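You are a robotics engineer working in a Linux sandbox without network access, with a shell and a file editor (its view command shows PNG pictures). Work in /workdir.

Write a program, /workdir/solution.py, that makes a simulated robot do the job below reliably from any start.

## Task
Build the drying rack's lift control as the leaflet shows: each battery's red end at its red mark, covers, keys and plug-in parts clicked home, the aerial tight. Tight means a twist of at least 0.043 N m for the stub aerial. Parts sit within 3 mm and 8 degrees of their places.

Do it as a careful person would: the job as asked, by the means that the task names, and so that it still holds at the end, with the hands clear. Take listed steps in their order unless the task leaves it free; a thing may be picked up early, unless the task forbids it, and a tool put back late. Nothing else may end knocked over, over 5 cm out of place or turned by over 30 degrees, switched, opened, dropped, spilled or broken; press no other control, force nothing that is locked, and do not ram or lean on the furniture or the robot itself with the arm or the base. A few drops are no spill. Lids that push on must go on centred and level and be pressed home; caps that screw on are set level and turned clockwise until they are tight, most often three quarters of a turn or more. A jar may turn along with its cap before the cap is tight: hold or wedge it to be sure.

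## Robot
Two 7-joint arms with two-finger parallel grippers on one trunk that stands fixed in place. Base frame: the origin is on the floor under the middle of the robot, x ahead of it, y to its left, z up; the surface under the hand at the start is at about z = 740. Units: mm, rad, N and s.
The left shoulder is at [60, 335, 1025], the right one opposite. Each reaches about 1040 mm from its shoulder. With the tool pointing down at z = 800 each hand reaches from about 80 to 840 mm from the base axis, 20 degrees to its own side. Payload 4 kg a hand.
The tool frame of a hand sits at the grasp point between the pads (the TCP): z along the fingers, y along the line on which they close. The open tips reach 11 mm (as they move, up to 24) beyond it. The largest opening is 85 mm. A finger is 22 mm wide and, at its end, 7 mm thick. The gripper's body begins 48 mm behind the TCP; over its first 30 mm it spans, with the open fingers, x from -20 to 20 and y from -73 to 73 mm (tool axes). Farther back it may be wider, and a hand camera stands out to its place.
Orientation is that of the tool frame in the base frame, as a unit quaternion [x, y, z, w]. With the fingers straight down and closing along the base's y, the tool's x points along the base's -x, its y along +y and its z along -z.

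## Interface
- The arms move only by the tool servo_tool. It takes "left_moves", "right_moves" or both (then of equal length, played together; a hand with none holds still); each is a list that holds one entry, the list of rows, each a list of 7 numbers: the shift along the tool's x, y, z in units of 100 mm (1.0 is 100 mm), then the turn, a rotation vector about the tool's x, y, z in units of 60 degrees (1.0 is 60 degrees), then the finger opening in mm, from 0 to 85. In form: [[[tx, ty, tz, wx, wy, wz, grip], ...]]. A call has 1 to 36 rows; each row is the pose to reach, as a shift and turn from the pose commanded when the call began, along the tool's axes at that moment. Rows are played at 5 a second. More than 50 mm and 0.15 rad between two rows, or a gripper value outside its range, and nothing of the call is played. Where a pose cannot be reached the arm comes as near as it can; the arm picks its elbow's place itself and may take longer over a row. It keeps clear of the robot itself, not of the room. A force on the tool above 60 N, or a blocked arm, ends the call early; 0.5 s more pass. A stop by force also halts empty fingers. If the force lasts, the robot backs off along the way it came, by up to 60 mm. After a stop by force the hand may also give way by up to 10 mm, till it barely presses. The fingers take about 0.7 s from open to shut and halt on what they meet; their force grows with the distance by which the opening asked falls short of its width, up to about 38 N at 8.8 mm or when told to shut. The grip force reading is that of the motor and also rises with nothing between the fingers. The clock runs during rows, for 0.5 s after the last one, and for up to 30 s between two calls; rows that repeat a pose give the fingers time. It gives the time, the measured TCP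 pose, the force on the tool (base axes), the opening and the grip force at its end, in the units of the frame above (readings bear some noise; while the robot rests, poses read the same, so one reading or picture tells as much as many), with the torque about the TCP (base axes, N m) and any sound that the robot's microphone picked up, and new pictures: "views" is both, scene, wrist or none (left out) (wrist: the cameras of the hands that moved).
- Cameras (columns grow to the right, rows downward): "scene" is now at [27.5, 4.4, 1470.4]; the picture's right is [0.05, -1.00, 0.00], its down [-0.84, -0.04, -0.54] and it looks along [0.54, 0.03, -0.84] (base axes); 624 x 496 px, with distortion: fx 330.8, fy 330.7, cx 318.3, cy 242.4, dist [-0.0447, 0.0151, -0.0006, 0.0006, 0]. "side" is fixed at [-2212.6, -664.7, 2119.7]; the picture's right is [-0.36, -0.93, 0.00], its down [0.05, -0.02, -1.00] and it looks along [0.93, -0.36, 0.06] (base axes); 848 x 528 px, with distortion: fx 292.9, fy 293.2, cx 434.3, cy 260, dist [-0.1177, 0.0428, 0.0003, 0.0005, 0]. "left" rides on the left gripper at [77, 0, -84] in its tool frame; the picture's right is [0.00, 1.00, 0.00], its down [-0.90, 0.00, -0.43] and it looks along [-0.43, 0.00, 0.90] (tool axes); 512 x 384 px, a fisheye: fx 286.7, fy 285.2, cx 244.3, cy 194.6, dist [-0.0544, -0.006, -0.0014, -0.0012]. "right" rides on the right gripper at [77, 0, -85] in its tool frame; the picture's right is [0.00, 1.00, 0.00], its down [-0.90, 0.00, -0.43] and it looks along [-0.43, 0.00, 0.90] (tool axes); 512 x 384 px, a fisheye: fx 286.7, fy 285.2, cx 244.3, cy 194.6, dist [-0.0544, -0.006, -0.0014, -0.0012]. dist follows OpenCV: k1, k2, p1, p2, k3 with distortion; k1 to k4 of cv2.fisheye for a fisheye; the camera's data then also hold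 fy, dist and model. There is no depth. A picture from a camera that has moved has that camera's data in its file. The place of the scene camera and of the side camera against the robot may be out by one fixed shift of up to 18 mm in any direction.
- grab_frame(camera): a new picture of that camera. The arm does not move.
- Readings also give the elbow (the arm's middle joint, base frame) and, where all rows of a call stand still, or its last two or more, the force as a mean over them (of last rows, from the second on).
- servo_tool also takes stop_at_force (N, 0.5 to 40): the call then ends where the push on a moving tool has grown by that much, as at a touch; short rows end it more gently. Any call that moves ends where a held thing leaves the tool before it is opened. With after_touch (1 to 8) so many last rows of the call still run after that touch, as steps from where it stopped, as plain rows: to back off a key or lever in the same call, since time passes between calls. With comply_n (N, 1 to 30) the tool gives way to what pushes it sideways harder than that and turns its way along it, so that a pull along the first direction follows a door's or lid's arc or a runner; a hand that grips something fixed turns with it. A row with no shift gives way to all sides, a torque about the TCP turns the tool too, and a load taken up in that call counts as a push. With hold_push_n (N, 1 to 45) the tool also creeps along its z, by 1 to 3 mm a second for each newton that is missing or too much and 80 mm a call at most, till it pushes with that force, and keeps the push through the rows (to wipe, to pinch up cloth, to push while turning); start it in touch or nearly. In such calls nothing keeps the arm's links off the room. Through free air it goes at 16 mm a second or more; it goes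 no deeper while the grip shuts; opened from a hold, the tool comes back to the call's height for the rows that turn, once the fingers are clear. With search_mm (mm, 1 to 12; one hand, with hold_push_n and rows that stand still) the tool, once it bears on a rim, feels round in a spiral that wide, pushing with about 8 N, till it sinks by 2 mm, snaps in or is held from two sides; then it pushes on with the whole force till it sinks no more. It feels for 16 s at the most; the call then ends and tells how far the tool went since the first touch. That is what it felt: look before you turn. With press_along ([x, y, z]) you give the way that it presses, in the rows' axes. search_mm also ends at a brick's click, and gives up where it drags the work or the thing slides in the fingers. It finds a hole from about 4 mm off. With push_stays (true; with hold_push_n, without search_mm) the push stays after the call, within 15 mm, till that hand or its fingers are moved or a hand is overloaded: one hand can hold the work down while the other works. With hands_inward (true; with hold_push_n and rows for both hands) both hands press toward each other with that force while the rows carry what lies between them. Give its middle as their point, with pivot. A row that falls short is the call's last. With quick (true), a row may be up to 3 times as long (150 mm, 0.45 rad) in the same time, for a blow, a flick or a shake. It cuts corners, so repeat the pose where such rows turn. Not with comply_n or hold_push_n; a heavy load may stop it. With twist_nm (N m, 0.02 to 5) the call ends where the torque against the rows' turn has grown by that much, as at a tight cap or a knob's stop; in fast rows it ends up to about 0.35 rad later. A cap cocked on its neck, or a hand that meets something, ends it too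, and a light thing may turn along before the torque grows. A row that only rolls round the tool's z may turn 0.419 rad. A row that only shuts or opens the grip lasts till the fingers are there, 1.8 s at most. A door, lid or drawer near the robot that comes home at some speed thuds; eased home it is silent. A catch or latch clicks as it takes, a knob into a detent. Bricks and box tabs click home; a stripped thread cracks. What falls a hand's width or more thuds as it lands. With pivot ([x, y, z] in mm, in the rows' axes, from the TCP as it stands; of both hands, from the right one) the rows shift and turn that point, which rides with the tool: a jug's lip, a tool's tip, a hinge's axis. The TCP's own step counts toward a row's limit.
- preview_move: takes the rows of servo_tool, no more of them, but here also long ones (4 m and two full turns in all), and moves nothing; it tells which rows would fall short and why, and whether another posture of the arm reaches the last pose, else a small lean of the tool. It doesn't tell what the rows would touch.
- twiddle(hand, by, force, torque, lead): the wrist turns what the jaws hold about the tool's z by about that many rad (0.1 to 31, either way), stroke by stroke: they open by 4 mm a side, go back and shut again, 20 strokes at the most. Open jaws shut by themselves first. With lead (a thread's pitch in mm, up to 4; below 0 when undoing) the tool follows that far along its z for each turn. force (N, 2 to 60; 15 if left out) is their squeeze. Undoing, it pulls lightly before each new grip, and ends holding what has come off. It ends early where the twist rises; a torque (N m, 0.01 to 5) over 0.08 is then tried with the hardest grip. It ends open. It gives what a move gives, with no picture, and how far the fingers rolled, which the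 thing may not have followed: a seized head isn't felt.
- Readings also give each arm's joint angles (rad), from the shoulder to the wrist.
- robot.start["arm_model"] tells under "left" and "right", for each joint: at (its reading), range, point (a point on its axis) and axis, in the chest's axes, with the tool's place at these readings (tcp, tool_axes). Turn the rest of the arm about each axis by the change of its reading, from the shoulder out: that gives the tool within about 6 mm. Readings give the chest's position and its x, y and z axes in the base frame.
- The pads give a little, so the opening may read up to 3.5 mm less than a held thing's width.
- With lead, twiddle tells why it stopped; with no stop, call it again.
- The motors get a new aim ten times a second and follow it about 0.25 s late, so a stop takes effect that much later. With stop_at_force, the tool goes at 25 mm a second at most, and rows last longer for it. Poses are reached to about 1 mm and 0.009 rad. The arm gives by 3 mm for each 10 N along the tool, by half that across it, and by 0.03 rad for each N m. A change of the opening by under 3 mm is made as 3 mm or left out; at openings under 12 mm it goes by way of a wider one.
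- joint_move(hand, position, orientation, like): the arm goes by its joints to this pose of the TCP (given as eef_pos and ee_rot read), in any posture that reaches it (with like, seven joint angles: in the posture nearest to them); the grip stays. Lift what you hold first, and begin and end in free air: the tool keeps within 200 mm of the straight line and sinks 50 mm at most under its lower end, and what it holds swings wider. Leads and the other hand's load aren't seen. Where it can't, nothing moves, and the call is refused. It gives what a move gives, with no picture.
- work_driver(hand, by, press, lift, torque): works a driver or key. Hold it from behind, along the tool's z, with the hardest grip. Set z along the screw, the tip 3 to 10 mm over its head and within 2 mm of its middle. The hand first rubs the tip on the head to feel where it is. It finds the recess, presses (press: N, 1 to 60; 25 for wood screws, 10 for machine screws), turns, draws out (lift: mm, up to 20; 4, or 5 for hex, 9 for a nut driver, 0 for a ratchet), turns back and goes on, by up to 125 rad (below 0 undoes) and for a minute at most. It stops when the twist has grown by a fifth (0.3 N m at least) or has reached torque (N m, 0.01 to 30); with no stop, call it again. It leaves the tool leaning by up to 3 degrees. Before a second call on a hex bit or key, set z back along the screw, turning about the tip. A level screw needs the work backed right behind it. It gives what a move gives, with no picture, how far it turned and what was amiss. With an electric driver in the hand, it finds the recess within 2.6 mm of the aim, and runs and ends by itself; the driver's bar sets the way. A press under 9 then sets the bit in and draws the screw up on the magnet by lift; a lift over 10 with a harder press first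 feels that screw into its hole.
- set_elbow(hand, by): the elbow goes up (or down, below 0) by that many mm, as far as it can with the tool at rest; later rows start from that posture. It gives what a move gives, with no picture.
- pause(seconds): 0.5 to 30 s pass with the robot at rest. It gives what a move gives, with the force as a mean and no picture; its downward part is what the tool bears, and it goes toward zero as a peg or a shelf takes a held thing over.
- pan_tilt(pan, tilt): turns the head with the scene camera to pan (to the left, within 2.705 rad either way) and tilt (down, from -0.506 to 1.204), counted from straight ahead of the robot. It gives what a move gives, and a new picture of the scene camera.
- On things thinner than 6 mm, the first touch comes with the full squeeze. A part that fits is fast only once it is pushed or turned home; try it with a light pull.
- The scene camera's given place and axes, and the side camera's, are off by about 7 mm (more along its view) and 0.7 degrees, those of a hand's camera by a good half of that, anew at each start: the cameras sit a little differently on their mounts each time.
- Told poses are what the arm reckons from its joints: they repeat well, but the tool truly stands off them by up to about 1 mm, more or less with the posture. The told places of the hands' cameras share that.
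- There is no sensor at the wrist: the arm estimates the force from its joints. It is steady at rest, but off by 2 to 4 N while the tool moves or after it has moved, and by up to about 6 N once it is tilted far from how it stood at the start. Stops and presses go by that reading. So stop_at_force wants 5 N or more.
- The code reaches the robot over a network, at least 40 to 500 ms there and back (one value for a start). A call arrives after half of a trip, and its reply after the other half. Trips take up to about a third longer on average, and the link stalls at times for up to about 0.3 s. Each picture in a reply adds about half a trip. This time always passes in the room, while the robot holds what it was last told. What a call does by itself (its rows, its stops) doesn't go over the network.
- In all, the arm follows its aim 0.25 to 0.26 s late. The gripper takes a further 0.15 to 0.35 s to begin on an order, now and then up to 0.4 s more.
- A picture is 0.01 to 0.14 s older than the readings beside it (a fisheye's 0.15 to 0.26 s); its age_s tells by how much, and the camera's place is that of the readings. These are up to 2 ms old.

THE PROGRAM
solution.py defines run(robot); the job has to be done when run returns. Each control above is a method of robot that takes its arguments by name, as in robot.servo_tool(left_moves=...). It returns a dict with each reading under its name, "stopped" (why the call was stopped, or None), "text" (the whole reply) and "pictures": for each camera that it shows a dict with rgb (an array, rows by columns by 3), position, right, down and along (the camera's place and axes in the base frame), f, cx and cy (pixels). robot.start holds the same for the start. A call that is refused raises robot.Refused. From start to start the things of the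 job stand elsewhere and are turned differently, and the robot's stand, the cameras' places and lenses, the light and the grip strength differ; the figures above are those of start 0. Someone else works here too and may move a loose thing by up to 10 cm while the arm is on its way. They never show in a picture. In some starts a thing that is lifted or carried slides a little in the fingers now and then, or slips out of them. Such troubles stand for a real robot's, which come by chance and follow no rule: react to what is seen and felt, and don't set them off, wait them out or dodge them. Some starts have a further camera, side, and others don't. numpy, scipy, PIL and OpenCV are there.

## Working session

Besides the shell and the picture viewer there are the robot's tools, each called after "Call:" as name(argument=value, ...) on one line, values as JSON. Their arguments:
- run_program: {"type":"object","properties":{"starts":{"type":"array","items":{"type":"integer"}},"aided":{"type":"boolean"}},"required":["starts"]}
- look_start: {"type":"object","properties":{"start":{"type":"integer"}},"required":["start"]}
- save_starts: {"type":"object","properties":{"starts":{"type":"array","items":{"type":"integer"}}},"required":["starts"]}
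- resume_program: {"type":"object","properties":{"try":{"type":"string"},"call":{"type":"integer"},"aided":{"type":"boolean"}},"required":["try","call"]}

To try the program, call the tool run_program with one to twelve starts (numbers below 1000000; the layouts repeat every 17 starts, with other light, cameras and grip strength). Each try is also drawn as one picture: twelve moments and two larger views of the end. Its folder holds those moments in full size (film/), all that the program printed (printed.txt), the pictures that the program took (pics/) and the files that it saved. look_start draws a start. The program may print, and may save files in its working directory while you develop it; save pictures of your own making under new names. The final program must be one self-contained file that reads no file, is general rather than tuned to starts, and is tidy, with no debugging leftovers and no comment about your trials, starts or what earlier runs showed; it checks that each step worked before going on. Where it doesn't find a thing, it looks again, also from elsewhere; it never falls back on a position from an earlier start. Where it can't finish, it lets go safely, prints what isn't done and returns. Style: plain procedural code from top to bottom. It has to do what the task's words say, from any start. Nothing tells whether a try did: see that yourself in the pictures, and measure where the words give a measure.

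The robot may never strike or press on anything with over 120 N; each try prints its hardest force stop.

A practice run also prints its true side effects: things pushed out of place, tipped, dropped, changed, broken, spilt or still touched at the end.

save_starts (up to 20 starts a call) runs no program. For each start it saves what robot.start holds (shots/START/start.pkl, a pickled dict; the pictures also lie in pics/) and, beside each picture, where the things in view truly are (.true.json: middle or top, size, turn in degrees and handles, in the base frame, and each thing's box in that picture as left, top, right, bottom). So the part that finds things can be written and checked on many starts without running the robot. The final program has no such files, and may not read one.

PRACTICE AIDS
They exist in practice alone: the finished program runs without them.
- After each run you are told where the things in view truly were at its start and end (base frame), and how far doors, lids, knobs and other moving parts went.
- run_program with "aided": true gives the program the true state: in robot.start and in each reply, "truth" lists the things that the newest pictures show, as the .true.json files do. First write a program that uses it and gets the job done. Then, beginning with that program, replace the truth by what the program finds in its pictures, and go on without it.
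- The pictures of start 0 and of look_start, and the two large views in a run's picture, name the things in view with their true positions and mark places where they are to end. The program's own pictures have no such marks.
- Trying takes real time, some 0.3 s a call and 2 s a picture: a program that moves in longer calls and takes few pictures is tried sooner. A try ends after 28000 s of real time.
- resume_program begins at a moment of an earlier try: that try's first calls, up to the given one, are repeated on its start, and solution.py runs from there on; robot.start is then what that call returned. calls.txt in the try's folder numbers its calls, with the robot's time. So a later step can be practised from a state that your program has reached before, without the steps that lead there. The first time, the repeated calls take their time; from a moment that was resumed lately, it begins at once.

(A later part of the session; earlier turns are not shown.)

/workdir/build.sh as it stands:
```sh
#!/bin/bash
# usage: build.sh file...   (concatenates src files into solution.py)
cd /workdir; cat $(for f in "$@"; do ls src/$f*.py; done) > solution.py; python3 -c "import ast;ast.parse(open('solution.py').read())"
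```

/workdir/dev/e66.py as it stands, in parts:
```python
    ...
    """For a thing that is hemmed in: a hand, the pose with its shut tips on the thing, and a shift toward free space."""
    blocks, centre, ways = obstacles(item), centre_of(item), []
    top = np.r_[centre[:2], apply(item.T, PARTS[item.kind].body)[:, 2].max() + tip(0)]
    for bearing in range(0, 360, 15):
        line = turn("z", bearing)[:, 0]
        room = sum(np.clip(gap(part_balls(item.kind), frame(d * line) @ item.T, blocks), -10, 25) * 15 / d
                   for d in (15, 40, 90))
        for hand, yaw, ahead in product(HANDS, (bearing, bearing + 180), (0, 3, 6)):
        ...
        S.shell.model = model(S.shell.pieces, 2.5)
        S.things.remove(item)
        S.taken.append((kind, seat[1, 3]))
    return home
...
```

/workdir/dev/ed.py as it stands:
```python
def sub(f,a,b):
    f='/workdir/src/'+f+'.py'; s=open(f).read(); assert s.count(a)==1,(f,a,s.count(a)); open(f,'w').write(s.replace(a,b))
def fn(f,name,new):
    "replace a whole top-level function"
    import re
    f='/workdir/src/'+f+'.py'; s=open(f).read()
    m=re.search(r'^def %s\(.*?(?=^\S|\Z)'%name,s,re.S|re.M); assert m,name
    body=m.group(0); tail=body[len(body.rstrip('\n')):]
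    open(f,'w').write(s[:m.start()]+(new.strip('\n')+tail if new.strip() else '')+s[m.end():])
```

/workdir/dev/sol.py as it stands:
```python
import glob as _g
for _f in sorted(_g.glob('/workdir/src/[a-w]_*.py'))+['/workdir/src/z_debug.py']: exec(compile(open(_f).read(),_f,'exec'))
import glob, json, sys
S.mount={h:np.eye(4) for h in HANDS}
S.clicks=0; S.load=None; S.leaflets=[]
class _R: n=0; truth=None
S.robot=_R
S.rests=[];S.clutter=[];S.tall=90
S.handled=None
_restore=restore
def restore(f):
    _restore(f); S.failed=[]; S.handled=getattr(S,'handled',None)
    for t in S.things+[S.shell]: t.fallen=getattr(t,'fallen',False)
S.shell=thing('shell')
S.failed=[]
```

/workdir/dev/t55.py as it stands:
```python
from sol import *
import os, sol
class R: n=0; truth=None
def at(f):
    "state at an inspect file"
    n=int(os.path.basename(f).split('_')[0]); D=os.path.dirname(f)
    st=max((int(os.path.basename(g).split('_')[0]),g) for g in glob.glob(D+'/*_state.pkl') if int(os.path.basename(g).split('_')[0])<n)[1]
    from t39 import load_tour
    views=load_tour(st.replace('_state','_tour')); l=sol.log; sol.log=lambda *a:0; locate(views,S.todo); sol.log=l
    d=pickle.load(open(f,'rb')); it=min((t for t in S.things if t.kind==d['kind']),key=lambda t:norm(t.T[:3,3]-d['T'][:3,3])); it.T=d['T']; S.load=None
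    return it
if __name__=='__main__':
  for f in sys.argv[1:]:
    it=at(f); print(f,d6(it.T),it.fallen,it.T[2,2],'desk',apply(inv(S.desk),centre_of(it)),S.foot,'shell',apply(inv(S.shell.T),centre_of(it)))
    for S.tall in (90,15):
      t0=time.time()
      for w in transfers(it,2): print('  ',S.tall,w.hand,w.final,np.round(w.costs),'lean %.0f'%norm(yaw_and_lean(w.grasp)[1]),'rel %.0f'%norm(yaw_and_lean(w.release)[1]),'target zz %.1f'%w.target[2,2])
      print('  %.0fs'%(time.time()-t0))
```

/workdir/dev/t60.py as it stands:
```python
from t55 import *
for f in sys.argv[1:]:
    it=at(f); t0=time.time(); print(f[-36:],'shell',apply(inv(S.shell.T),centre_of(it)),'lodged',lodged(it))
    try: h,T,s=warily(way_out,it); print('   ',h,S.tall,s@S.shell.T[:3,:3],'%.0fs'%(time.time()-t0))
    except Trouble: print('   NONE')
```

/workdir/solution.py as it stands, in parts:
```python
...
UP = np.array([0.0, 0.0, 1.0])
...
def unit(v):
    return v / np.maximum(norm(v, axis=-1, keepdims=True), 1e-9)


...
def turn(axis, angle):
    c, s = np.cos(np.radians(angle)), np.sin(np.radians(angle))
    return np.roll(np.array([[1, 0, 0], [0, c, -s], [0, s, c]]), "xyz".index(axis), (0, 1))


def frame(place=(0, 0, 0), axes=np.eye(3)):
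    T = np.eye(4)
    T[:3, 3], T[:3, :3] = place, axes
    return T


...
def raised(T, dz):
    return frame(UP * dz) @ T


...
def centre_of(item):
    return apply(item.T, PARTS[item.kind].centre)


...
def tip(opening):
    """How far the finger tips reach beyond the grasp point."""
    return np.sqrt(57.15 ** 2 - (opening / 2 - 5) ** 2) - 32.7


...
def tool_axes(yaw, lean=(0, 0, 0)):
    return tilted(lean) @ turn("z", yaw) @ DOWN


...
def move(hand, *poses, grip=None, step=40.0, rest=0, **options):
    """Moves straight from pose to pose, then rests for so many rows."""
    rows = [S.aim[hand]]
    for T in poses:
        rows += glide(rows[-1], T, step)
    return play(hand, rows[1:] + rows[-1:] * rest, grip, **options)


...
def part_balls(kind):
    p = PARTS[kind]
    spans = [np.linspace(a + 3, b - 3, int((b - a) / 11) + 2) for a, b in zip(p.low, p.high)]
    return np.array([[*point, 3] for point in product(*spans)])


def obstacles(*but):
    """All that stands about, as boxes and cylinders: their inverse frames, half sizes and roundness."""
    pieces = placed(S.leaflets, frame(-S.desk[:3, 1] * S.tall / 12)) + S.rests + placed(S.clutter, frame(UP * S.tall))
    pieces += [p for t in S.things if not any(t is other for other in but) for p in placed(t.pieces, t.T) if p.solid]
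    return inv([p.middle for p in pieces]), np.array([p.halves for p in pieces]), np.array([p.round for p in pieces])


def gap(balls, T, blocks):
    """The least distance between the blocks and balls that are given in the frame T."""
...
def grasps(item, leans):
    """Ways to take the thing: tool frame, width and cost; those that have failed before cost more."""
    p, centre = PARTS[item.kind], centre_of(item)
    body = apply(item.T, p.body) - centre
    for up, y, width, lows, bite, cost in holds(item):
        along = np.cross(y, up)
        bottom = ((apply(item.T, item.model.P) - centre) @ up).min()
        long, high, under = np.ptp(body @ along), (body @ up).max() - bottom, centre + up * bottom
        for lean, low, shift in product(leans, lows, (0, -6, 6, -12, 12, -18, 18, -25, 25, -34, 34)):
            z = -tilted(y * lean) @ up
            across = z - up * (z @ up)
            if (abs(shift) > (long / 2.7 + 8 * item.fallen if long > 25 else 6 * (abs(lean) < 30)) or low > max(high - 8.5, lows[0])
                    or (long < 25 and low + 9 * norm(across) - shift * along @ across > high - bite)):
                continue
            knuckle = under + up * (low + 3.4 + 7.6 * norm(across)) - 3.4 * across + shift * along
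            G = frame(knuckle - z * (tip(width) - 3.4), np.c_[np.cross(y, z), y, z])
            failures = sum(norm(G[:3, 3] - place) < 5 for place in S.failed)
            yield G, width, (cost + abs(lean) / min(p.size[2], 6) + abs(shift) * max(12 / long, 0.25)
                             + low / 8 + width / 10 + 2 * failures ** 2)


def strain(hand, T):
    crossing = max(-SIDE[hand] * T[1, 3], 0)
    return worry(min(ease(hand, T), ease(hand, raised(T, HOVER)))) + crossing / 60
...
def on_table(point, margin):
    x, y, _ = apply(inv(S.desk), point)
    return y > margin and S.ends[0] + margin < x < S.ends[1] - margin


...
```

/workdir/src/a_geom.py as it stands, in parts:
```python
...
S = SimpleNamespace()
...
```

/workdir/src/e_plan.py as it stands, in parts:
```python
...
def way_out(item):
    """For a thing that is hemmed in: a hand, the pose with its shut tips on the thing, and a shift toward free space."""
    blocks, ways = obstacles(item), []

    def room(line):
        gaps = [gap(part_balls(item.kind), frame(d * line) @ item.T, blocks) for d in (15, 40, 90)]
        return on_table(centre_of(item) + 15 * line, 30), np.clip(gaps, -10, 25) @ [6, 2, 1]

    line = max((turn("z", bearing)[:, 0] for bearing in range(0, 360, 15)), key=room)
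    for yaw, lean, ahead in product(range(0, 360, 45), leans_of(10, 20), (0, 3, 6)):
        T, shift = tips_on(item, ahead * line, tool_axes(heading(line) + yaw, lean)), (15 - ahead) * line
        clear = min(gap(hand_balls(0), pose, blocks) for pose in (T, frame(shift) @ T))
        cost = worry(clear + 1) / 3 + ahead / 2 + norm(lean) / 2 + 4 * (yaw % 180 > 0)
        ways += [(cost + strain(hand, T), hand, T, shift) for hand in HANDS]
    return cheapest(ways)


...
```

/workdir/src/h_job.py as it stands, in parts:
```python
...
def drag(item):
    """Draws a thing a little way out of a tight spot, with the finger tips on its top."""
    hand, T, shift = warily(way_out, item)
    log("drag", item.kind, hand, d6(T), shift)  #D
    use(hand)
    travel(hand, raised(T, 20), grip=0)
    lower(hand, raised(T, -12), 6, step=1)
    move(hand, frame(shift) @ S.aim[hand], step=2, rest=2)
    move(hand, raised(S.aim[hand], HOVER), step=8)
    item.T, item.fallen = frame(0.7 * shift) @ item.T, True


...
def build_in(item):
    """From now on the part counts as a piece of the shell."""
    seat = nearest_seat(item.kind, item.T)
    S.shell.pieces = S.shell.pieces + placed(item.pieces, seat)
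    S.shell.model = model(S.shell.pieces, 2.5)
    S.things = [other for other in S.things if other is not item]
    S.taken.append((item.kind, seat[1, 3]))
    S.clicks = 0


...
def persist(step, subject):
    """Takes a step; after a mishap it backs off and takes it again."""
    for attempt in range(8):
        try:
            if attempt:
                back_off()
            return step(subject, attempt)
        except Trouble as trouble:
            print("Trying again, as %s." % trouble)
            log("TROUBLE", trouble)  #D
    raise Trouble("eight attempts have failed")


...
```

```bash
cd /workdir/dev; python3 - <<'EOF'
from ed import *
sub('h_job','''    S.things.remove(item)
''','''    S.things = [other for other in S.things if other is not item]
''')
EOF
F='s/el \[.*\] q \[[^]]*\]//'
echo == 73; grep -E "thumb|inspect|^battery|TROUBLE|engage|press" ../runs/041_start73/log.txt | cut -c1-150
echo == 68; grep -E "^drag|inspect|^aerial|TROUBLE" ../runs/043_start68/log.txt | cut -c1-150; grep -A9 "^drag" ../runs/043_start68/log.txt | sed "$F" | cut -c1-140 | grep -v -E "travel|grab" | head -18
echo == 89; grep -E "^drag|inspect|^board|TROUBLE" ../runs/042_start89/log.txt | cut -c1-150 | head -34;  grep -A9 "^drag" ../runs/042_start89/log.txt | sed "$F" | cut -c1-140 | grep -v -E "travel|grab" | head -18
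```

```text
== 73
  inspect battery 0.52 shift [-0.12  0.08 -1.28] turn [-6.13  6.53  0.86] z 19.2 ERR [ 0.1 -0.3 -0.8] tilt 3
battery right True 3.4 [490.92  19.15 781.16] lean 3 call 62
  thumb battery 25 [0.67 0.48 0.  ] 0
== 68
  inspect aerial 0.31 shift [ 0.04 -0.26  0.01] turn [0.   0.   0.53] z 11.6 ERR [-0.1 -0.1 -0.2] tilt 99
drag aerial left [541.08  55.65 784.9  166.3   68.88   0.  ] [-8.49 -8.49  0.  ]
  inspect aerial 0.29 shift [ 4.73  5.27 -0.01] turn [-0.   -0.    1.16] z 11.6 ERR [-0.1  0.4 -0.2] tilt 99
drag aerial left [541.99  57.1  784.9  166.3   68.88   0.  ] [-10.61 -10.61   0.  ]
  inspect aerial 0.29 shift [7.5  7.34 0.01] turn [-0.   -0.    0.21] z 11.6 ERR [ 0.1  0.3 -0.2] tilt 99
drag aerial left [542.07  57.01 784.91 166.3   68.88   0.  ] [-10.61 -10.61   0.  ]
  inspect aerial 0.29 shift [ 7.44  7.62 -0.03] turn [ 0.    0.   -0.46] z 11.6 ERR [-0.   0.5 -0.2] tilt 99
drag aerial left [542.08  57.21 784.87 166.3   68.88   0.  ] [-10.61 -10.61   0.  ]
  inspect aerial 0.27 shift [4.88 5.76 0.03] turn [0.   0.   3.12] z 11.6 ERR [ 0.1  0.2 -0.2] tilt 99
drag aerial left [539.54  55.54 784.91 166.3   68.88   0.  ] [-10.61 -10.61   0.  ]
  inspect aerial 0.26 shift [3.88 5.11 0.01] turn [-0.   -0.    3.28] z 11.6 ERR [ 0.2  0.3 -0.2] tilt 99
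drag aerial left [535.99  53.23 784.91 173.87  46.59   0.  ] [-12.99  -7.5    0.  ]
TROUBLE the aerial does not go home
  inspect aerial 0.26 shift [-0.07 -0.09 -0.03] turn [ 0.   -0.   -0.44] z 11.6 ERR [-0.2  0.4 -0.2] tilt 99
drag aerial left [534.32  52.1  784.87 173.87  46.59   0.  ] [-12.99  -7.5    0.  ]
  inspect aerial 0.24 shift [4.95 1.07 0.04] turn [0.   0.   4.73] z 11.6 ERR [ 0.5 -0.  -0.2] tilt 99
aerial left False 7.7 [532.11  45.85 767.92] lean 9 call 306
  inspect aerial 0.28 shift [-0.35 -0.87 -0.04] turn [ 0.   -0.    0.89] z 11.6 ERR [-0.1 -0.5 -0.2] tilt 99
aerial left False 21.6 [498.65  15.42 766.26] lean 44 call 348
  inspect aerial 0.27 shift [ 0.42  0.46 -0.  ] turn [ 0.  -0.   2.8] z -0.0 ERR [-0.3  0.2  0.3] tilt 0
aerial right True 4.4 [454.66 -28.8  767.3 ] lean 0 call 384
drag aerial left [541.08  55.65 784.9  166.3   68.88   0.  ] [-8.49 -8.49  0.  ]
  #64 servo l 6  [543.9, 45.2, 814.0] F [0.5, 0.9, 0.4] g 0.0 
  #65 servo l 6  [541.0, 55.4, 805.1] F [0.6, -0.6, 1.6] g 0.0 
  #66 servo l 34 {'stop_at_force': 6} [541.0, 55.0, 783.5] F [0.3, 0.3, 2.0] g 0.0  stopped in row 28 (left hand): the force on the tool cha
  #67 servo l 8  [532.9, 47.6, 783.7] F [1.7, 0.4, 0.7] g 0.0 
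  #68 servo l 6  [532.7, 47.0, 828.2] F [1.7, -0.3, 0.6] g 0.0 
  #69 servo l 8  [534.9, 43.1, 828.5] F [0.9, -0.8, 1.1] g 85.0 
  #70 servo l 9  [537.6, 36.2, 828.5] F [-0.2, 0.4, 0.5] g 85.0 
--
drag aerial left [541.99  57.1  784.9  166.3   68.88   0.  ] [-10.61 -10.61   0.  ]
  #94 servo l 6  [542.5, 43.6, 814.3] F [-0.1, 0.3, 0.3] g 0.0 
  #95 servo l 6  [542.1, 57.5, 805.3] F [1.8, 0.3, 1.5] g 0.0 
  #96 servo l 34 {'stop_at_force': 6} [541.3, 56.9, 783.4] F [-0.1, -1.0, 2.2] g 0.0  stopped in row 28 (left hand): the force on the tool c
  #97 servo l 10  [531.6, 45.9, 783.6] F [0.5, 0.6, 0.5] g 0.0 
  #98 servo l 6  [531.7, 46.6, 828.5] F [0.8, 0.4, 0.6] g 0.0 
  #99 servo l 8  [533.5, 41.1, 828.4] F [0.3, 1.0, 1.5] g 85.0 
  #100 servo l 8  [534.1, 34.8, 828.6] F [1.0, -0.9, 0.4] g 85.0 
--
== 89
  inspect board 0.42 shift [-0.2   0.79 -0.19] turn [-0.32  0.56  0.06] z 12.3 ERR [-1.7  1.  -1. ] tilt 19
drag board right [584.2  -58.78 791.72  68.88 166.3    0.  ] [ 10.61 -10.61   0.  ]
  inspect board 0.41 shift [-8.32  6.68  0.06] turn [-0.01 -0.14  0.03] z 12.4 ERR [-1.6  0.2  0.1] tilt 19
drag board right [583.3  -59.52 791.64  68.88 166.3    0.  ] [ 10.61 -10.61   0.  ]
  inspect board 0.41 shift [-7.29  7.51 -0.25] turn [-0.17 -0.06 -0.36] z 12.1 ERR [-1.5  0.3 -0.2] tilt 19
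drag board right [583.43 -59.44 791.23  68.88 166.3    0.  ] [ 10.61 -10.61   0.  ]
  inspect board 0.37 shift [-7.07  6.65 -0.16] turn [-0.07 -0.34 -0.2 ] z 12.0 ERR [-1.2  0.5 -0.3] tilt 19
drag board right [583.79 -60.22 790.69  68.88 166.3    0.  ] [ 10.61 -10.61   0.  ]
  inspect board 0.37 shift [-7.81  8.08 -0.07] turn [-0.69  0.32 -0.18] z 11.9 ERR [-1.5  0.3 -0.5] tilt 19
drag board right [583.4  -59.56 790.56  68.88 166.3    0.  ] [ 10.61 -10.61   0.  ]
  inspect board 0.37 shift [-7.58  7.65 -0.24] turn [ 0.55 -0.5  -0.12] z 11.7 ERR [-1.7  0.4 -0.6] tilt 19
drag board right [583.24 -59.33 790.13  68.88 166.3    0.  ] [ 10.61 -10.61   0.  ]
TROUBLE the board does not go home
  inspect board 0.38 shift [-0.1   0.59  0.23] turn [-0.6   0.43  0.11] z 11.6 ERR [-1.4  0.8 -0.7] tilt 19
drag board right [583.56 -59.96 790.04  68.88 166.3    0.  ] [ 10.61 -10.61   0.  ]
  inspect board 0.36 shift [-7.46  7.62 -0.15] turn [-0.11  0.06 -0.03] z 11.5 ERR [-1.4  0.  -0.9] tilt 19
drag board right [583.52 -59.77 789.9   68.88 166.3    0.  ] [ 10.61 -10.61   0.  ]
  inspect board 0.38 shift [-8.15  7.15  0.03] turn [ 0.02 -0.09 -0.22] z 11.5 ERR [-1.2  0.7  0.2] tilt 19
drag board right [582.8  -60.04 789.84  68.88 166.3    0.  ] [ 10.61 -10.61   0.  ]
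  inspect board 0.37 shift [-7.4   7.72 -0.21] turn [-0.3  -0.16 -0.29] z 11.3 ERR [-1.1  1.1 -0. ] tilt 19
drag board right [582.83 -59.75 789.32  68.88 166.3    0.  ] [ 10.61 -10.61   0.  ]
  inspect board 0.38 shift [-7.23  7.25 -0.07] turn [-0.54  0.35 -0.04] z 11.2 ERR [-0.9 -0.  -0.1] tilt 19
drag board right [583.03 -59.92 789.28  68.88 166.3    0.  ] [ 10.61 -10.61   0.  ]
  inspect board 0.37 shift [-5.58  8.7  -0.96] turn [-5.81  2.61  1.36] z 10.3 ERR [-1.6  0.3 -0.5] tilt 25
drag board right [584.87 -58.65 787.7   68.88 166.3    0.  ] [ 10.61 -10.61   0.  ]
TROUBLE the board does not go home
  inspect board 0.35 shift [-0.03  0.48 -0.21] turn [-0.24  0.25  0.17] z 9.8 ERR [-1.7  0.2  0.2] tilt 23
drag board right [585.04 -57.57 786.4   68.88 166.3    0.  ] [ 10.61 -10.61   0.  ]
  inspect board 0.36 shift [ 0.4  -4.98 -0.74] turn [ 0.89 -1.32 -3.5 ] z 9.0 ERR [-1.   0.4 -0.5] tilt 21
drag board right [592.86 -69.98 785.17 155.88  90.     0.  ] [ 7.5  12.99  0.  ]
  inspect board 0.29 shift [-5.53 -9.58 -8.86] turn [ 12.97 -17.07   0.65] z 0.1 ERR [-1.4  0.5 -0.6] tilt 0
TROUBLE there is no room for the hands
  inspect board 0.26 shift [0.26 0.44 0.17] turn [-0.01  0.    0.07] z 0.1 ERR [-1.   0.1 -0.5] tilt 0
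drag board right [593.01 -70.89 767.38  68.88 166.3    0.  ] [ 10.61 -10.61   0.  ]
drag board right [584.2  -58.78 791.72  68.88 166.3    0.  ] [ 10.61 -10.61   0.  ]
  #48 servo r 23  [584.5, -58.6, 811.2] F [1.0, -0.7, 2.7] g 0.0 
  #49 servo r 33 {'stop_at_force': 6} [584.7, -58.4, 794.9] F [-0.1, -0.7, 2.4] g 0.0  stopped in row 22 (right hand): the force on the tool
  #50 servo r 10  [595.2, -69.0, 795.4] F [-1.6, -0.4, 2.0] g 0.0 
  #51 servo r 6  [594.8, -69.4, 840.2] F [-0.7, -1.3, 1.2] g 0.0 
  #52 servo r 12  [581.9, -69.3, 846.8] F [-1.4, -2.4, 1.5] g 85.1 
--
drag board right [583.3  -59.52 791.64  68.88 166.3    0.  ] [ 10.61 -10.61   0.  ]
  #61 servo r 23  [582.6, -59.8, 811.2] F [-1.8, -1.1, 2.8] g 0.0 
  #62 servo r 33 {'stop_at_force': 6} [584.1, -59.2, 795.5] F [-1.2, -0.9, 2.8] g 0.0  stopped in row 24 (right hand): the force on the tool
  #63 servo r 10  [594.1, -69.8, 795.4] F [0.0, -0.5, 2.6] g 0.0 
  #64 servo r 6  [594.0, -69.9, 840.6] F [-0.8, -0.7, 1.2] g 0.0 
  #65 servo r 12  [581.8, -70.0, 846.5] F [0.5, -1.3, 1.1] g 85.1 
--
drag board right [583.43 -59.44 791.23  68.88 166.3    0.  ] [ 10.61 -10.61   0.  ]
  #74 servo r 23  [583.5, -59.7, 811.4] F [-1.1, 0.1, 2.4] g 0.0 
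  #75 servo r 34 {'stop_at_force': 6} [583.9, -59.2, 795.1] F [-0.7, -0.6, 3.2] g 0.0  stopped in row 23 (right hand): the force on the tool
  #76 servo r 10  [594.4, -70.1, 794.8] F [-1.6, 0.1, 3.0] g 0.0 
```

```bash
cd /workdir/dev; python3 - <<'EOF'
from ed import *
sub('h_job','''    move(hand, frame(shift) @ S.aim[hand], step=2, rest=2)
''','''    pressing = raised(S.aim[hand], -3)
    move(hand, pressing, frame(shift) @ pressing, step=2, rest=2)
''')
EOF
sed -i 's/for attempt in range(8)/for attempt in range(8)/' ../src/h_job.py
cd ..; ./build.sh a_ b_ c_ d_ e_ f_ g_ h_ z_ x8_; sed -i 's/for attempt in range(8)/for attempt in range(2)/' solution.py
```

```text
(no output)
```

Call:
resume_program(try="040_start89", call=349, aided=true)

```text
start 89: the program ran to its end; ended at 1776 s after 309 calls; force stops 0; side effects: none; picture: runs/044_start89/film.png
truly, at the start (base frame, mm): control back shell middle [616.0, 8.0, 748.0], turned -46.0 degrees; battery middle [523.0, 158.0, 751.0], turned -37.0 degrees; battery middle [550.0, 193.0, 751.0], turned -37.0 degrees; circuit board middle [418.0, 55.0, 760.0], turned -115.0 degrees; radio module middle [344.0, 109.0, 745.0], turned 22.0 degrees; buzzer middle [470.0, 198.0, 745.0], turned 57.0 degrees; control face plate middle [555.0, -97.0, 749.0], turned 119.0 degrees; battery cover middle [795.0, -163.0, 749.0], turned -156.0 degrees; dimmer wheel middle [694.0, -109.0, 747.0], turned -55.0 degrees; stub aerial middle [667.0, -180.0, 748.0], turned -80.0 degrees; green key cap middle [720.0, -218.0, 748.0], turned -113.0 degrees; red key cap middle [464.0, -22.0, 748.0], turned -122.0 degrees; blue key cap middle [503.0, -161.0, 748.0], turned 4.0 degrees; yellow key cap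 middle [667.0, -322.0, 748.0], turned 60.0 degrees; battery rest middle [537.0, 175.0, 743.0], turned -37.0 degrees; board rest middle [414.0, 74.0, 744.0], turned -45.0 degrees
truly, at the end (base frame, mm): control back shell middle [609.0, 1.0, 748.0], turned -43.0 degrees; battery middle [570.0, 54.0, 755.0], turned -43.0 degrees; battery middle [553.0, 37.0, 755.0], turned 137.0 degrees; circuit board middle [609.0, -95.0, 753.0], turned -59.0 degrees; buzzer middle [470.0, 198.0, 745.0], turned 57.0 degrees; control face plate middle [551.0, -117.0, 749.0], turned 121.0 degrees; battery cover middle [795.0, -163.0, 749.0], turned -156.0 degrees; dimmer wheel middle [694.0, -109.0, 747.0], turned -55.0 degrees; stub aerial middle [667.0, -180.0, 748.0], turned -80.0 degrees; green key cap middle [720.0, -218.0, 748.0], turned -113.0 degrees; red key cap middle [464.0, -22.0, 748.0], turned -122.0 degrees; blue key cap middle [503.0, -161.0, 748.0], turned 4.0 degrees; yellow key cap middle [667.0, -322.0, 748.0], turned 60.0 degrees; control leaflet middle [772.0, 45.0, 887.0], turned -46.0 degrees; board rest middle [412.0, 75.0, 744.0], turned -45.0 degrees; large gear middle [767.0, -301.0, 744.0], turned -45.0 degrees
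Trying again, as the board does not go home.
Trying again, as the board does not go home.
Stopped eight attempts have failed
left ['board', 'buzzer', 'radio', 'cover', 'plate', 'aerial', 'wheel', 'green', 'yellow', 'red', 'blue'] calls 309
```

```bash
cd /workdir/dev; F='s/el \[.*\] q \[[^]]*\]//'; R=$(ls -d ../runs/* | tail -1); echo $R; grep -E "^drag|inspect|^board|TROUBLE" $R/log.txt | cut -c1-150 | head -34;  grep -A9 "^drag" $R/log.txt | sed "$F" | cut -c1-140 | grep -v -E "travel|grab" | head -14
```

```text
../runs/044_start89
  inspect board 0.40 shift [-0.13  0.65 -0.21] turn [-0.17  0.56  0.12] z 12.5 ERR [-1.6  1.  -0.9] tilt 19
drag board right [584.31 -58.77 791.86  68.88 166.3    0.  ] [ 10.61 -10.61   0.  ]
  inspect board 0.40 shift [-9.41  5.48  0.14] turn [-0.01 -0.08  0.24] z 12.6 ERR [-1.6  1.   0.3] tilt 19
drag board right [582.32 -60.72 791.92  68.88 166.3    0.  ] [ 10.61 -10.61   0.  ]
  inspect board 0.41 shift [-1.75  2.15 -1.07] turn [-0.08 -0.87 -1.58] z 11.5 ERR [-1.   0.7 -0.8] tilt 18
drag board right [588.   -65.99 789.95  68.88 166.3    0.  ] [ 10.61 -10.61   0.  ]
  inspect board 0.36 shift [-6.65  4.74 -0.33] turn [-0.35 -0.22 -1.53] z 11.2 ERR [-1.2 -0.  -0.1] tilt 18
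drag board right [588.77 -68.67 789.2   68.88 166.3    0.  ] [ 10.61 -10.61   0.  ]
  inspect board 0.37 shift [-6.    4.49 -0.29] turn [-0.4  -0.01 -1.5 ] z 10.9 ERR [-0.7  0.  -0.4] tilt 18
drag board right [590.2  -71.61 788.66  68.88 166.3    0.  ] [ 10.61 -10.61   0.  ]
  inspect board 0.33 shift [-6.8   7.86 -0.54] turn [-5.8   3.06 -0.56] z 10.4 ERR [-1.6  0.5 -0.3] tilt 24
drag board right [590.83 -71.17 787.61  68.88 166.3    0.  ] [ 10.61 -10.61   0.  ]
TROUBLE the board does not go home
  inspect board 0.27 shift [0.06 0.61 0.13] turn [ 0.06  0.09 -0.02] z 0.1 ERR [-1.1 -0.  -0.5] tilt 0
drag board right [594.91 -75.01 767.38  68.88 166.3    0.  ] [ 10.61 -10.61   0.  ]
  inspect board 0.31 shift [-0.14 -3.13 -0.03] turn [ 0.    0.   -1.21] z 0.1 ERR [-0.8  0.4 -0.5] tilt 0
drag board right [602.19 -85.56 767.34  90.   155.88   0.  ] [  7.5  -12.99   0.  ]
  inspect board 0.31 shift [-0.27 -2.84  0.02] turn [ 0.    0.   -0.98] z 0.1 ERR [-0.8  0.5 -0.5] tilt 0
drag board right [607.17 -97.5  767.36 155.88 -90.     0.  ] [-7.5  12.99  0.  ]
  inspect board 0.30 shift [-3.15  1.11 -0.08] turn [-0.   -0.   -0.78] z 0.0 ERR [-1.2  0.7 -0.6] tilt 0
drag board right [598.77 -87.29 767.28  68.88 166.3    0.  ] [ 10.61 -10.61   0.  ]
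  inspect board 0.30 shift [-0.12 -3.42 -0.02] turn [ 0.    0.   -2.46] z 0.0 ERR [-0.9  0.9 -0.6] tilt 0
drag board right [606.08 -98.14 767.26  46.59 173.87   0.  ] [12.99 -7.5   0.  ]
  inspect board 0.38 shift [ 2.82 -1.98  0.16] turn [-0.    0.   -0.19] z 0.2 ERR [-1.   0.6 -0.5] tilt 0
drag board right [ 617.99 -105.37  767.42  166.3   -68.88    0.  ] [-10.61  10.61   0.  ]
TROUBLE the board does not go home
drag board right [584.31 -58.77 791.86  68.88 166.3    0.  ] [ 10.61 -10.61   0.  ]
  #48 servo r 23  [584.6, -58.9, 812.2] F [-0.3, -0.8, 2.4] g 0.0 
  #49 servo r 34 {'stop_at_force': 6} [585.0, -58.2, 794.7] F [-0.5, -0.5, 2.2] g 0.0  stopped in row 23 (right hand): the force on the tool
  #50 servo r 12  [594.5, -69.4, 791.6] F [-1.5, 0.2, 2.0] g 0.0 
  #51 servo r 6  [595.2, -69.5, 837.7] F [0.1, -0.8, 1.3] g 0.0 
  #52 servo r 12  [582.3, -68.9, 846.1] F [0.8, 0.1, 0.8] g 85.1 
--
drag board right [582.32 -60.72 791.92  68.88 166.3    0.  ] [ 10.61 -10.61   0.  ]
  #61 servo r 23  [582.1, -60.5, 811.7] F [-1.1, 0.6, 1.7] g 0.0 
  #62 servo r 33 {'stop_at_force': 6} [583.3, -60.5, 795.1] F [-1.0, 0.0, 4.4] g 0.0  stopped in row 21 (right hand): the force on the tool 
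  #63 servo r 12  [593.5, -71.8, 792.6] F [-1.4, -1.5, 1.8] g 0.0 
  #64 servo r 6  [593.3, -71.4, 837.4] F [-0.3, 0.7, 2.5] g 0.0 
  #65 servo r 12  [580.1, -71.2, 846.9] F [0.0, -1.7, 1.0] g 85.1 
--
```

```bash
cd /workdir/dev; python3 - <<'EOF'
from ed import *
sub('e_plan','''(0, -6, 6, -12, 12, -18, 18, -25, 25, -34, 34)''','''(0, -6, 6, -12, 12, -18, 18, -25, 25, -34, 34, -50, 50)''')
sub('e_plan','''    blocks, ways = obstacles(item), []

    def room(line):
        gaps = [gap(part_balls(item.kind), frame(d * line) @ item.T, blocks) for d in (15, 40, 90)]
        return on_table(centre_of(item) + 15 * line, 30), np.clip(gaps, -10, 25) @ [6, 2, 1]
''','''    blocks, centre, ways = obstacles(item), centre_of(item), []

    def room(line):
        gaps = np.clip([gap(part_balls(item.kind), frame(d * line) @ item.T, blocks) for d in (15, 40, 90)], -10, 25)
        return on_table(centre + 15 * line, 30), gaps @ [6, 2, 1] + 30 * line @ unit(centre - S.shell.T[:3, 3])
''')
EOF
export OMP_NUM_THREADS=1 OPENBLAS_NUM_THREADS=1; python3 t60.py ../runs/040_start89/359_inspect_board.pkl ../runs/040_start68/754_inspect_aerial.pkl ../runs/040_start76/828_inspect_wheel.pkl ../runs/039_start82/2005_inspect_radio.pkl ../runs/039_start73/945_inspect_radio.pkl
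cd ..; ./build.sh a_ b_ c_ d_ e_ f_ g_ h_ z_ x8_; sed -i 's/for attempt in range(8)/for attempt in range(2)/' solution.py
```

```text
ns/040_start89/359_inspect_board.pkl shell [ 23.78 -57.4   13.85] lodged False
    right 90 [15.   -0.36  0.  ] 0s
s/040_start68/754_inspect_aerial.pkl shell [-29.45 -41.73   9.97] lodged False
    left 90 [ -2.34 -14.82   0.  ] 0s
ns/040_start76/828_inspect_wheel.pkl shell [76.73 39.92  7.11] lodged False
    right 90 [12.62  8.11 -0.  ] 0s
s/039_start82/2005_inspect_radio.pkl shell [27.87 74.94  4.69] lodged False
    left 90 [ 0.32 -8.99 -0.  ] 0s
ns/039_start73/945_inspect_radio.pkl shell [39.19 75.15  4.68] lodged False
    left 45 [-7.49 -4.99 -0.  ] 1s
```

Call:
resume_program(try="040_start89", call=349, aided=true)

```text
start 89: the program ran to its end; ended at 1477 s after 242 calls; force stops 0; side effects: none; picture: runs/045_start89/film.png
truly, at the start (base frame, mm): control back shell middle [616.0, 8.0, 748.0], turned -46.0 degrees; battery middle [523.0, 158.0, 751.0], turned -37.0 degrees; battery middle [550.0, 193.0, 751.0], turned -37.0 degrees; circuit board middle [418.0, 55.0, 760.0], turned -115.0 degrees; radio module middle [344.0, 109.0, 745.0], turned 22.0 degrees; buzzer middle [470.0, 198.0, 745.0], turned 57.0 degrees; control face plate middle [555.0, -97.0, 749.0], turned 119.0 degrees; battery cover middle [795.0, -163.0, 749.0], turned -156.0 degrees; dimmer wheel middle [694.0, -109.0, 747.0], turned -55.0 degrees; stub aerial middle [667.0, -180.0, 748.0], turned -80.0 degrees; green key cap middle [720.0, -218.0, 748.0], turned -113.0 degrees; red key cap middle [464.0, -22.0, 748.0], turned -122.0 degrees; blue key cap middle [503.0, -161.0, 748.0], turned 4.0 degrees; yellow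 key cap middle [667.0, -322.0, 748.0], turned 60.0 degrees; battery rest middle [537.0, 175.0, 743.0], turned -37.0 degrees; board rest middle [414.0, 74.0, 744.0], turned -45.0 degrees
truly, at the end (base frame, mm): control back shell middle [608.0, 0.0, 748.0], turned -44.0 degrees; battery middle [570.0, 53.0, 755.0], turned -44.0 degrees; battery middle [552.0, 36.0, 755.0], turned 136.0 degrees; circuit board middle [601.0, -108.0, 753.0], turned -65.0 degrees; radio module middle [344.0, 109.0, 745.0], turned 22.0 degrees; control face plate middle [555.0, -137.0, 749.0], turned 114.0 degrees; battery cover middle [795.0, -163.0, 749.0], turned -156.0 degrees; dimmer wheel middle [694.0, -109.0, 747.0], turned -55.0 degrees; stub aerial middle [667.0, -180.0, 748.0], turned -80.0 degrees; green key cap middle [720.0, -218.0, 748.0], turned -113.0 degrees; red key cap middle [464.0, -22.0, 748.0], turned -122.0 degrees; blue key cap middle [503.0, -161.0, 748.0], turned 4.0 degrees; yellow key cap middle [667.0, -322.0, 748.0], turned 60.0 degrees; control leaflet middle [772.0, 45.0, 887.0], turned -46.0 degrees; board rest middle [412.0, 75.0, 744.0], turned -45.0 degrees; battery rest middle [538.0, 174.0, 743.0], turned -36.0 degrees
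Trying again, as the fingers met something at the board.
Trying again, as there is no room for the hands.
Stopped eight attempts have failed
left ['board', 'buzzer', 'radio', 'cover', 'plate', 'aerial', 'wheel', 'green', 'yellow', 'red', 'blue'] calls 242
```

```bash
cd /workdir/dev; R=$(ls -d ../runs/* | tail -1); echo $R; grep -E "^drag|inspect|^board|TROUBLE|engage|thumb" $R/log.txt | cut -c1-150 | head -34
```

```text
../runs/045_start89
  inspect board 0.40 shift [-0.21  0.76  0.29] turn [-0.16  0.85  0.06] z 12.5 ERR [-1.6  0.9 -0.9] tilt 19
drag board right [584.27 -58.78 792.05  68.88 166.3    0.  ] [ 10.61 -10.61   0.  ]
  inspect board 0.39 shift [-5.65  4.77 -0.38] turn [-0.15 -0.46 -0.45] z 12.1 ERR [-0.9  0.3 -0.2] tilt 19
drag board right [586.04 -61.43 791.13  68.88 166.3    0.  ] [ 10.61 -10.61   0.  ]
  inspect board 0.35 shift [-6.85  5.42 -0.24] turn [-0.25 -0.14 -0.92] z 11.9 ERR [-1.3  0.3 -0.5] tilt 19
drag board right [586.62 -63.44 790.62  68.88 166.3    0.  ] [ 10.61 -10.61   0.  ]
  inspect board 0.37 shift [-9.9   5.24 -0.23] turn [ 0.03 -0.21  0.53] z 11.6 ERR [-0.8  0.1 -0.7] tilt 19
drag board right [584.14 -65.62 790.2  109.58 142.8    0.  ] [  3.88 -14.49   0.  ]
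  inspect board 0.36 shift [ 1.87 -5.18 -0.7 ] turn [-1.46  0.06 -5.12] z 10.9 ERR [-1.1  0.8 -0.4] tilt 19
drag board right [588.72 -80.95 788.69 109.58 142.8    0.  ] [  3.88 -14.49   0.  ]
  inspect board 0.33 shift [ 0.95 -6.68 -1.02] turn [-4.44  2.11 -5.68] z 10.0 ERR [-0.8  0.4 -0.7] tilt 23
board right False 40.1 [ 625.6  -150.9   766.27] lean 38 call 154
TROUBLE the fingers met something at the board
  inspect board 0.37 shift [0.21 0.04 0.73] turn [0.16 0.81 0.05] z 10.1 ERR [-1.1  0.   0.5] tilt 22
drag board right [593.22 -96.9  786.52  90.   155.88   0.  ] [  7.5  -12.99   0.  ]
  inspect board 0.34 shift [ 2.04 -1.85 -9.84] turn [  9.87 -20.08  -2.79] z 0.1 ERR [-0.5  0.2 -0.6] tilt 0
TROUBLE there is no room for the hands
```

```bash
cd /workdir/dev; python3 - <<'EOF'
from ed import *
sub('e_plan','''                             + low / 8 + width / 10 + 2 * failures ** 2)
''','''                             + low / 8 + width / 10 + 2 * failures ** 2)
    if item.kind == "board" and item.fallen:  # where its edges are blocked, the aerial's post serves as a handle
        for yaw, lean in product(range(0, 360, 45), (0, -12, 12)):
            yield item.T @ frame((-40, 12.5, 11), tool_axes(yaw) @ turn("y", lean)) @ frame(UP * tip(9.8)), 9.8, 25
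''')
EOF
cd ..; ./build.sh a_ b_ c_ d_ e_ f_ g_ h_ z_ x8_; sed -i 's/for attempt in range(8)/for attempt in range(2)/' solution.py
```

```text
(no output)
```

Call:
resume_program(try="040_start89", call=349, aided=true)

```text
start 89: the program ran to its end; ended at 1528 s after 242 calls; force stops 0; side effects: none; picture: runs/046_start89/film.png
truly, at the start (base frame, mm): control back shell middle [616.0, 8.0, 748.0], turned -46.0 degrees; battery middle [523.0, 158.0, 751.0], turned -37.0 degrees; battery middle [550.0, 193.0, 751.0], turned -37.0 degrees; circuit board middle [418.0, 55.0, 760.0], turned -115.0 degrees; radio module middle [344.0, 109.0, 745.0], turned 22.0 degrees; buzzer middle [470.0, 198.0, 745.0], turned 57.0 degrees; control face plate middle [555.0, -97.0, 749.0], turned 119.0 degrees; battery cover middle [795.0, -163.0, 749.0], turned -156.0 degrees; dimmer wheel middle [694.0, -109.0, 747.0], turned -55.0 degrees; stub aerial middle [667.0, -180.0, 748.0], turned -80.0 degrees; green key cap middle [720.0, -218.0, 748.0], turned -113.0 degrees; red key cap middle [464.0, -22.0, 748.0], turned -122.0 degrees; blue key cap middle [503.0, -161.0, 748.0], turned 4.0 degrees; yellow key cap middle [667.0, -322.0, 748.0], turned 60.0 degrees; battery rest middle [537.0, 175.0, 743.0], turned -37.0 degrees; board rest middle [414.0, 74.0, 744.0], turned -45.0 degrees
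truly, at the end (base frame, mm): control back shell middle [610.0, 0.0, 748.0], turned -44.0 degrees; battery middle [571.0, 54.0, 755.0], turned -44.0 degrees; battery middle [553.0, 37.0, 755.0], turned 137.0 degrees; circuit board middle [636.0, -24.0, 763.0], turned -44.0 degrees; buzzer middle [470.0, 198.0, 745.0], turned 57.0 degrees; control face plate middle [564.0, -126.0, 749.0], turned 117.0 degrees; battery cover middle [795.0, -163.0, 749.0], turned -156.0 degrees; dimmer wheel middle [694.0, -109.0, 747.0], turned -55.0 degrees; stub aerial middle [667.0, -180.0, 748.0], turned -80.0 degrees; green key cap middle [720.0, -218.0, 748.0], turned -113.0 degrees; red key cap middle [464.0, -22.0, 748.0], turned -122.0 degrees; blue key cap middle [503.0, -161.0, 748.0], turned 4.0 degrees; yellow key cap middle [667.0, -322.0, 748.0], turned 60.0 degrees; control leaflet middle [772.0, 45.0, 887.0], turned -46.0 degrees; battery rest middle [538.0, 174.0, 743.0], turned -36.0 degrees; board rest middle [412.0, 75.0, 744.0], turned -45.0 degrees
Trying again, as the board does not go home.
left ['buzzer', 'radio', 'cover', 'plate', 'aerial', 'wheel', 'green', 'yellow', 'red', 'blue'] calls 242
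```

```bash
cd /workdir/dev; R=$(ls -d ../runs/* | tail -1); echo $R; grep -E "^drag|inspect|^board|TROUBLE|engage|thumb|hold" $R/log.txt | cut -c1-150 | head -34
```

```text
../runs/046_start89
  inspect board 0.41 shift [-0.23  0.54 -0.34] turn [-0.35  0.68  0.04] z 12.3 ERR [-1.6  0.8 -1. ] tilt 19
drag board right [584.22 -58.98 791.69  68.88 166.3    0.  ] [ 10.61 -10.61   0.  ]
  inspect board 0.41 shift [-3.19  2.34 -0.38] turn [ 0.69 -1.01 -0.28] z 11.9 ERR [-1.6  0.5 -0.3] tilt 18
drag board right [588.45 -64.06 790.67  68.88 166.3    0.  ] [ 10.61 -10.61   0.  ]
  inspect board 0.40 shift [-7.48  6.06 -0.19] turn [-0.53  0.16 -1.39] z 11.7 ERR [-1.6  0.2 -0.5] tilt 18
drag board right [588.4  -65.43 790.34  68.88 166.3    0.  ] [ 10.61 -10.61   0.  ]
  inspect board 0.36 shift [-9.55  5.9  -0.41] turn [-0.18 -0.25  0.07] z 11.3 ERR [-1.7  0.7 -0.9] tilt 18
drag board right [586.28 -66.95 789.59  68.88 166.3    0.  ] [ 10.61 -10.61   0.  ]
  inspect board 0.36 shift [-3.17  2.82 -0.37] turn [-0.13 -0.33 -1.83] z 11.0 ERR [-1.5  1.  -0.3] tilt 18
drag board right [590.53 -71.55 788.82  68.88 166.3    0.  ] [ 10.61 -10.61   0.  ]
  inspect board 0.35 shift [ 2.86 -0.9  -0.93] turn [-6.14  3.   -0.58] z 10.1 ERR [-1.7  0.8 -0.6] tilt 24
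drag board right [600.81 -79.88 787.02  68.88 166.3    0.  ] [ 10.61 -10.61   0.  ]
TROUBLE the board does not go home
  inspect board 0.32 shift [ 0.26 -0.25  0.48] turn [0.21 0.43 0.22] z 10.5 ERR [-0.8 -1.  -0.2] tilt 24
board right False 39.0 [ 640.95 -129.88  765.32] lean 12 call 200
  inspect board 0.46 shift [ 3.94  2.19 -9.62] turn [ 10.44 -21.26  -0.65] z 0.3 ERR [-0.7 -0.4 -0.4] tilt 0
board right True 12.0 [363.32   8.63 760.68] lean 0 call 220
  hold board 0.47 shift [ 0.25 -0.16 -0.01] turn [ 0.21 -0.24  0.51] z 0.3 ERR [-0.6  0.5 -0.4] tilt 0
  hold board 0.53 shift [-0.29 -0.11  0.06] turn [ 0.13 -0.16 -0.08] z 53.4 ERR [-1.1  0.1 -0.2] tilt 0
  hold board 0.53 shift [0.16 0.07 0.1 ] turn [-0.01 -0.17  0.09] z 37.8 ERR [-1.5  0.4 -0.8] tilt 1
  engage board [0. 0.] [0.69 0.3  0.15] 0
  thumb board 25 [ 0.06 -0.09 -0.69] 0
```

```bash
cd /workdir/dev; python3 - <<'EOF'
from ed import *
sub('e_plan','''product(range(0, 360, 45), (0, -12, 12)):''','''product(range(0, 360, 45), (0, -12, 12, -24, 24)):''')
sub('e_plan','''            yield item.T @ frame((-40, 12.5, 11), tool_axes(yaw) @ turn("y", lean)) @ frame(UP * tip(9.8)), 9.8, 25
''','''            tips = frame((-40, 12.5, 11), tool_axes(yaw) @ turn("y", lean))
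            yield item.T @ tips @ frame(UP * tip(9.8)), 9.8, 25 + abs(lean) / 6
''')
EOF
export OMP_NUM_THREADS=1 OPENBLAS_NUM_THREADS=1; python3 t55.py ../runs/040_start89/359_inspect_board.pkl | awk '!s[$0]++' | head -5
cd ..; ./build.sh a_ b_ c_ d_ e_ f_ g_ h_ z_ x7_
```

```text
../runs/040_start89/359_inspect_board.pkl [583.91 -59.12 752.48 -15.94  11.95 -47.94] True 0.9435940591138872 desk [454.83 173.57  13.89] 316.78383797157323 shell [ 23.78 -57.4   13.85]
  1s
```

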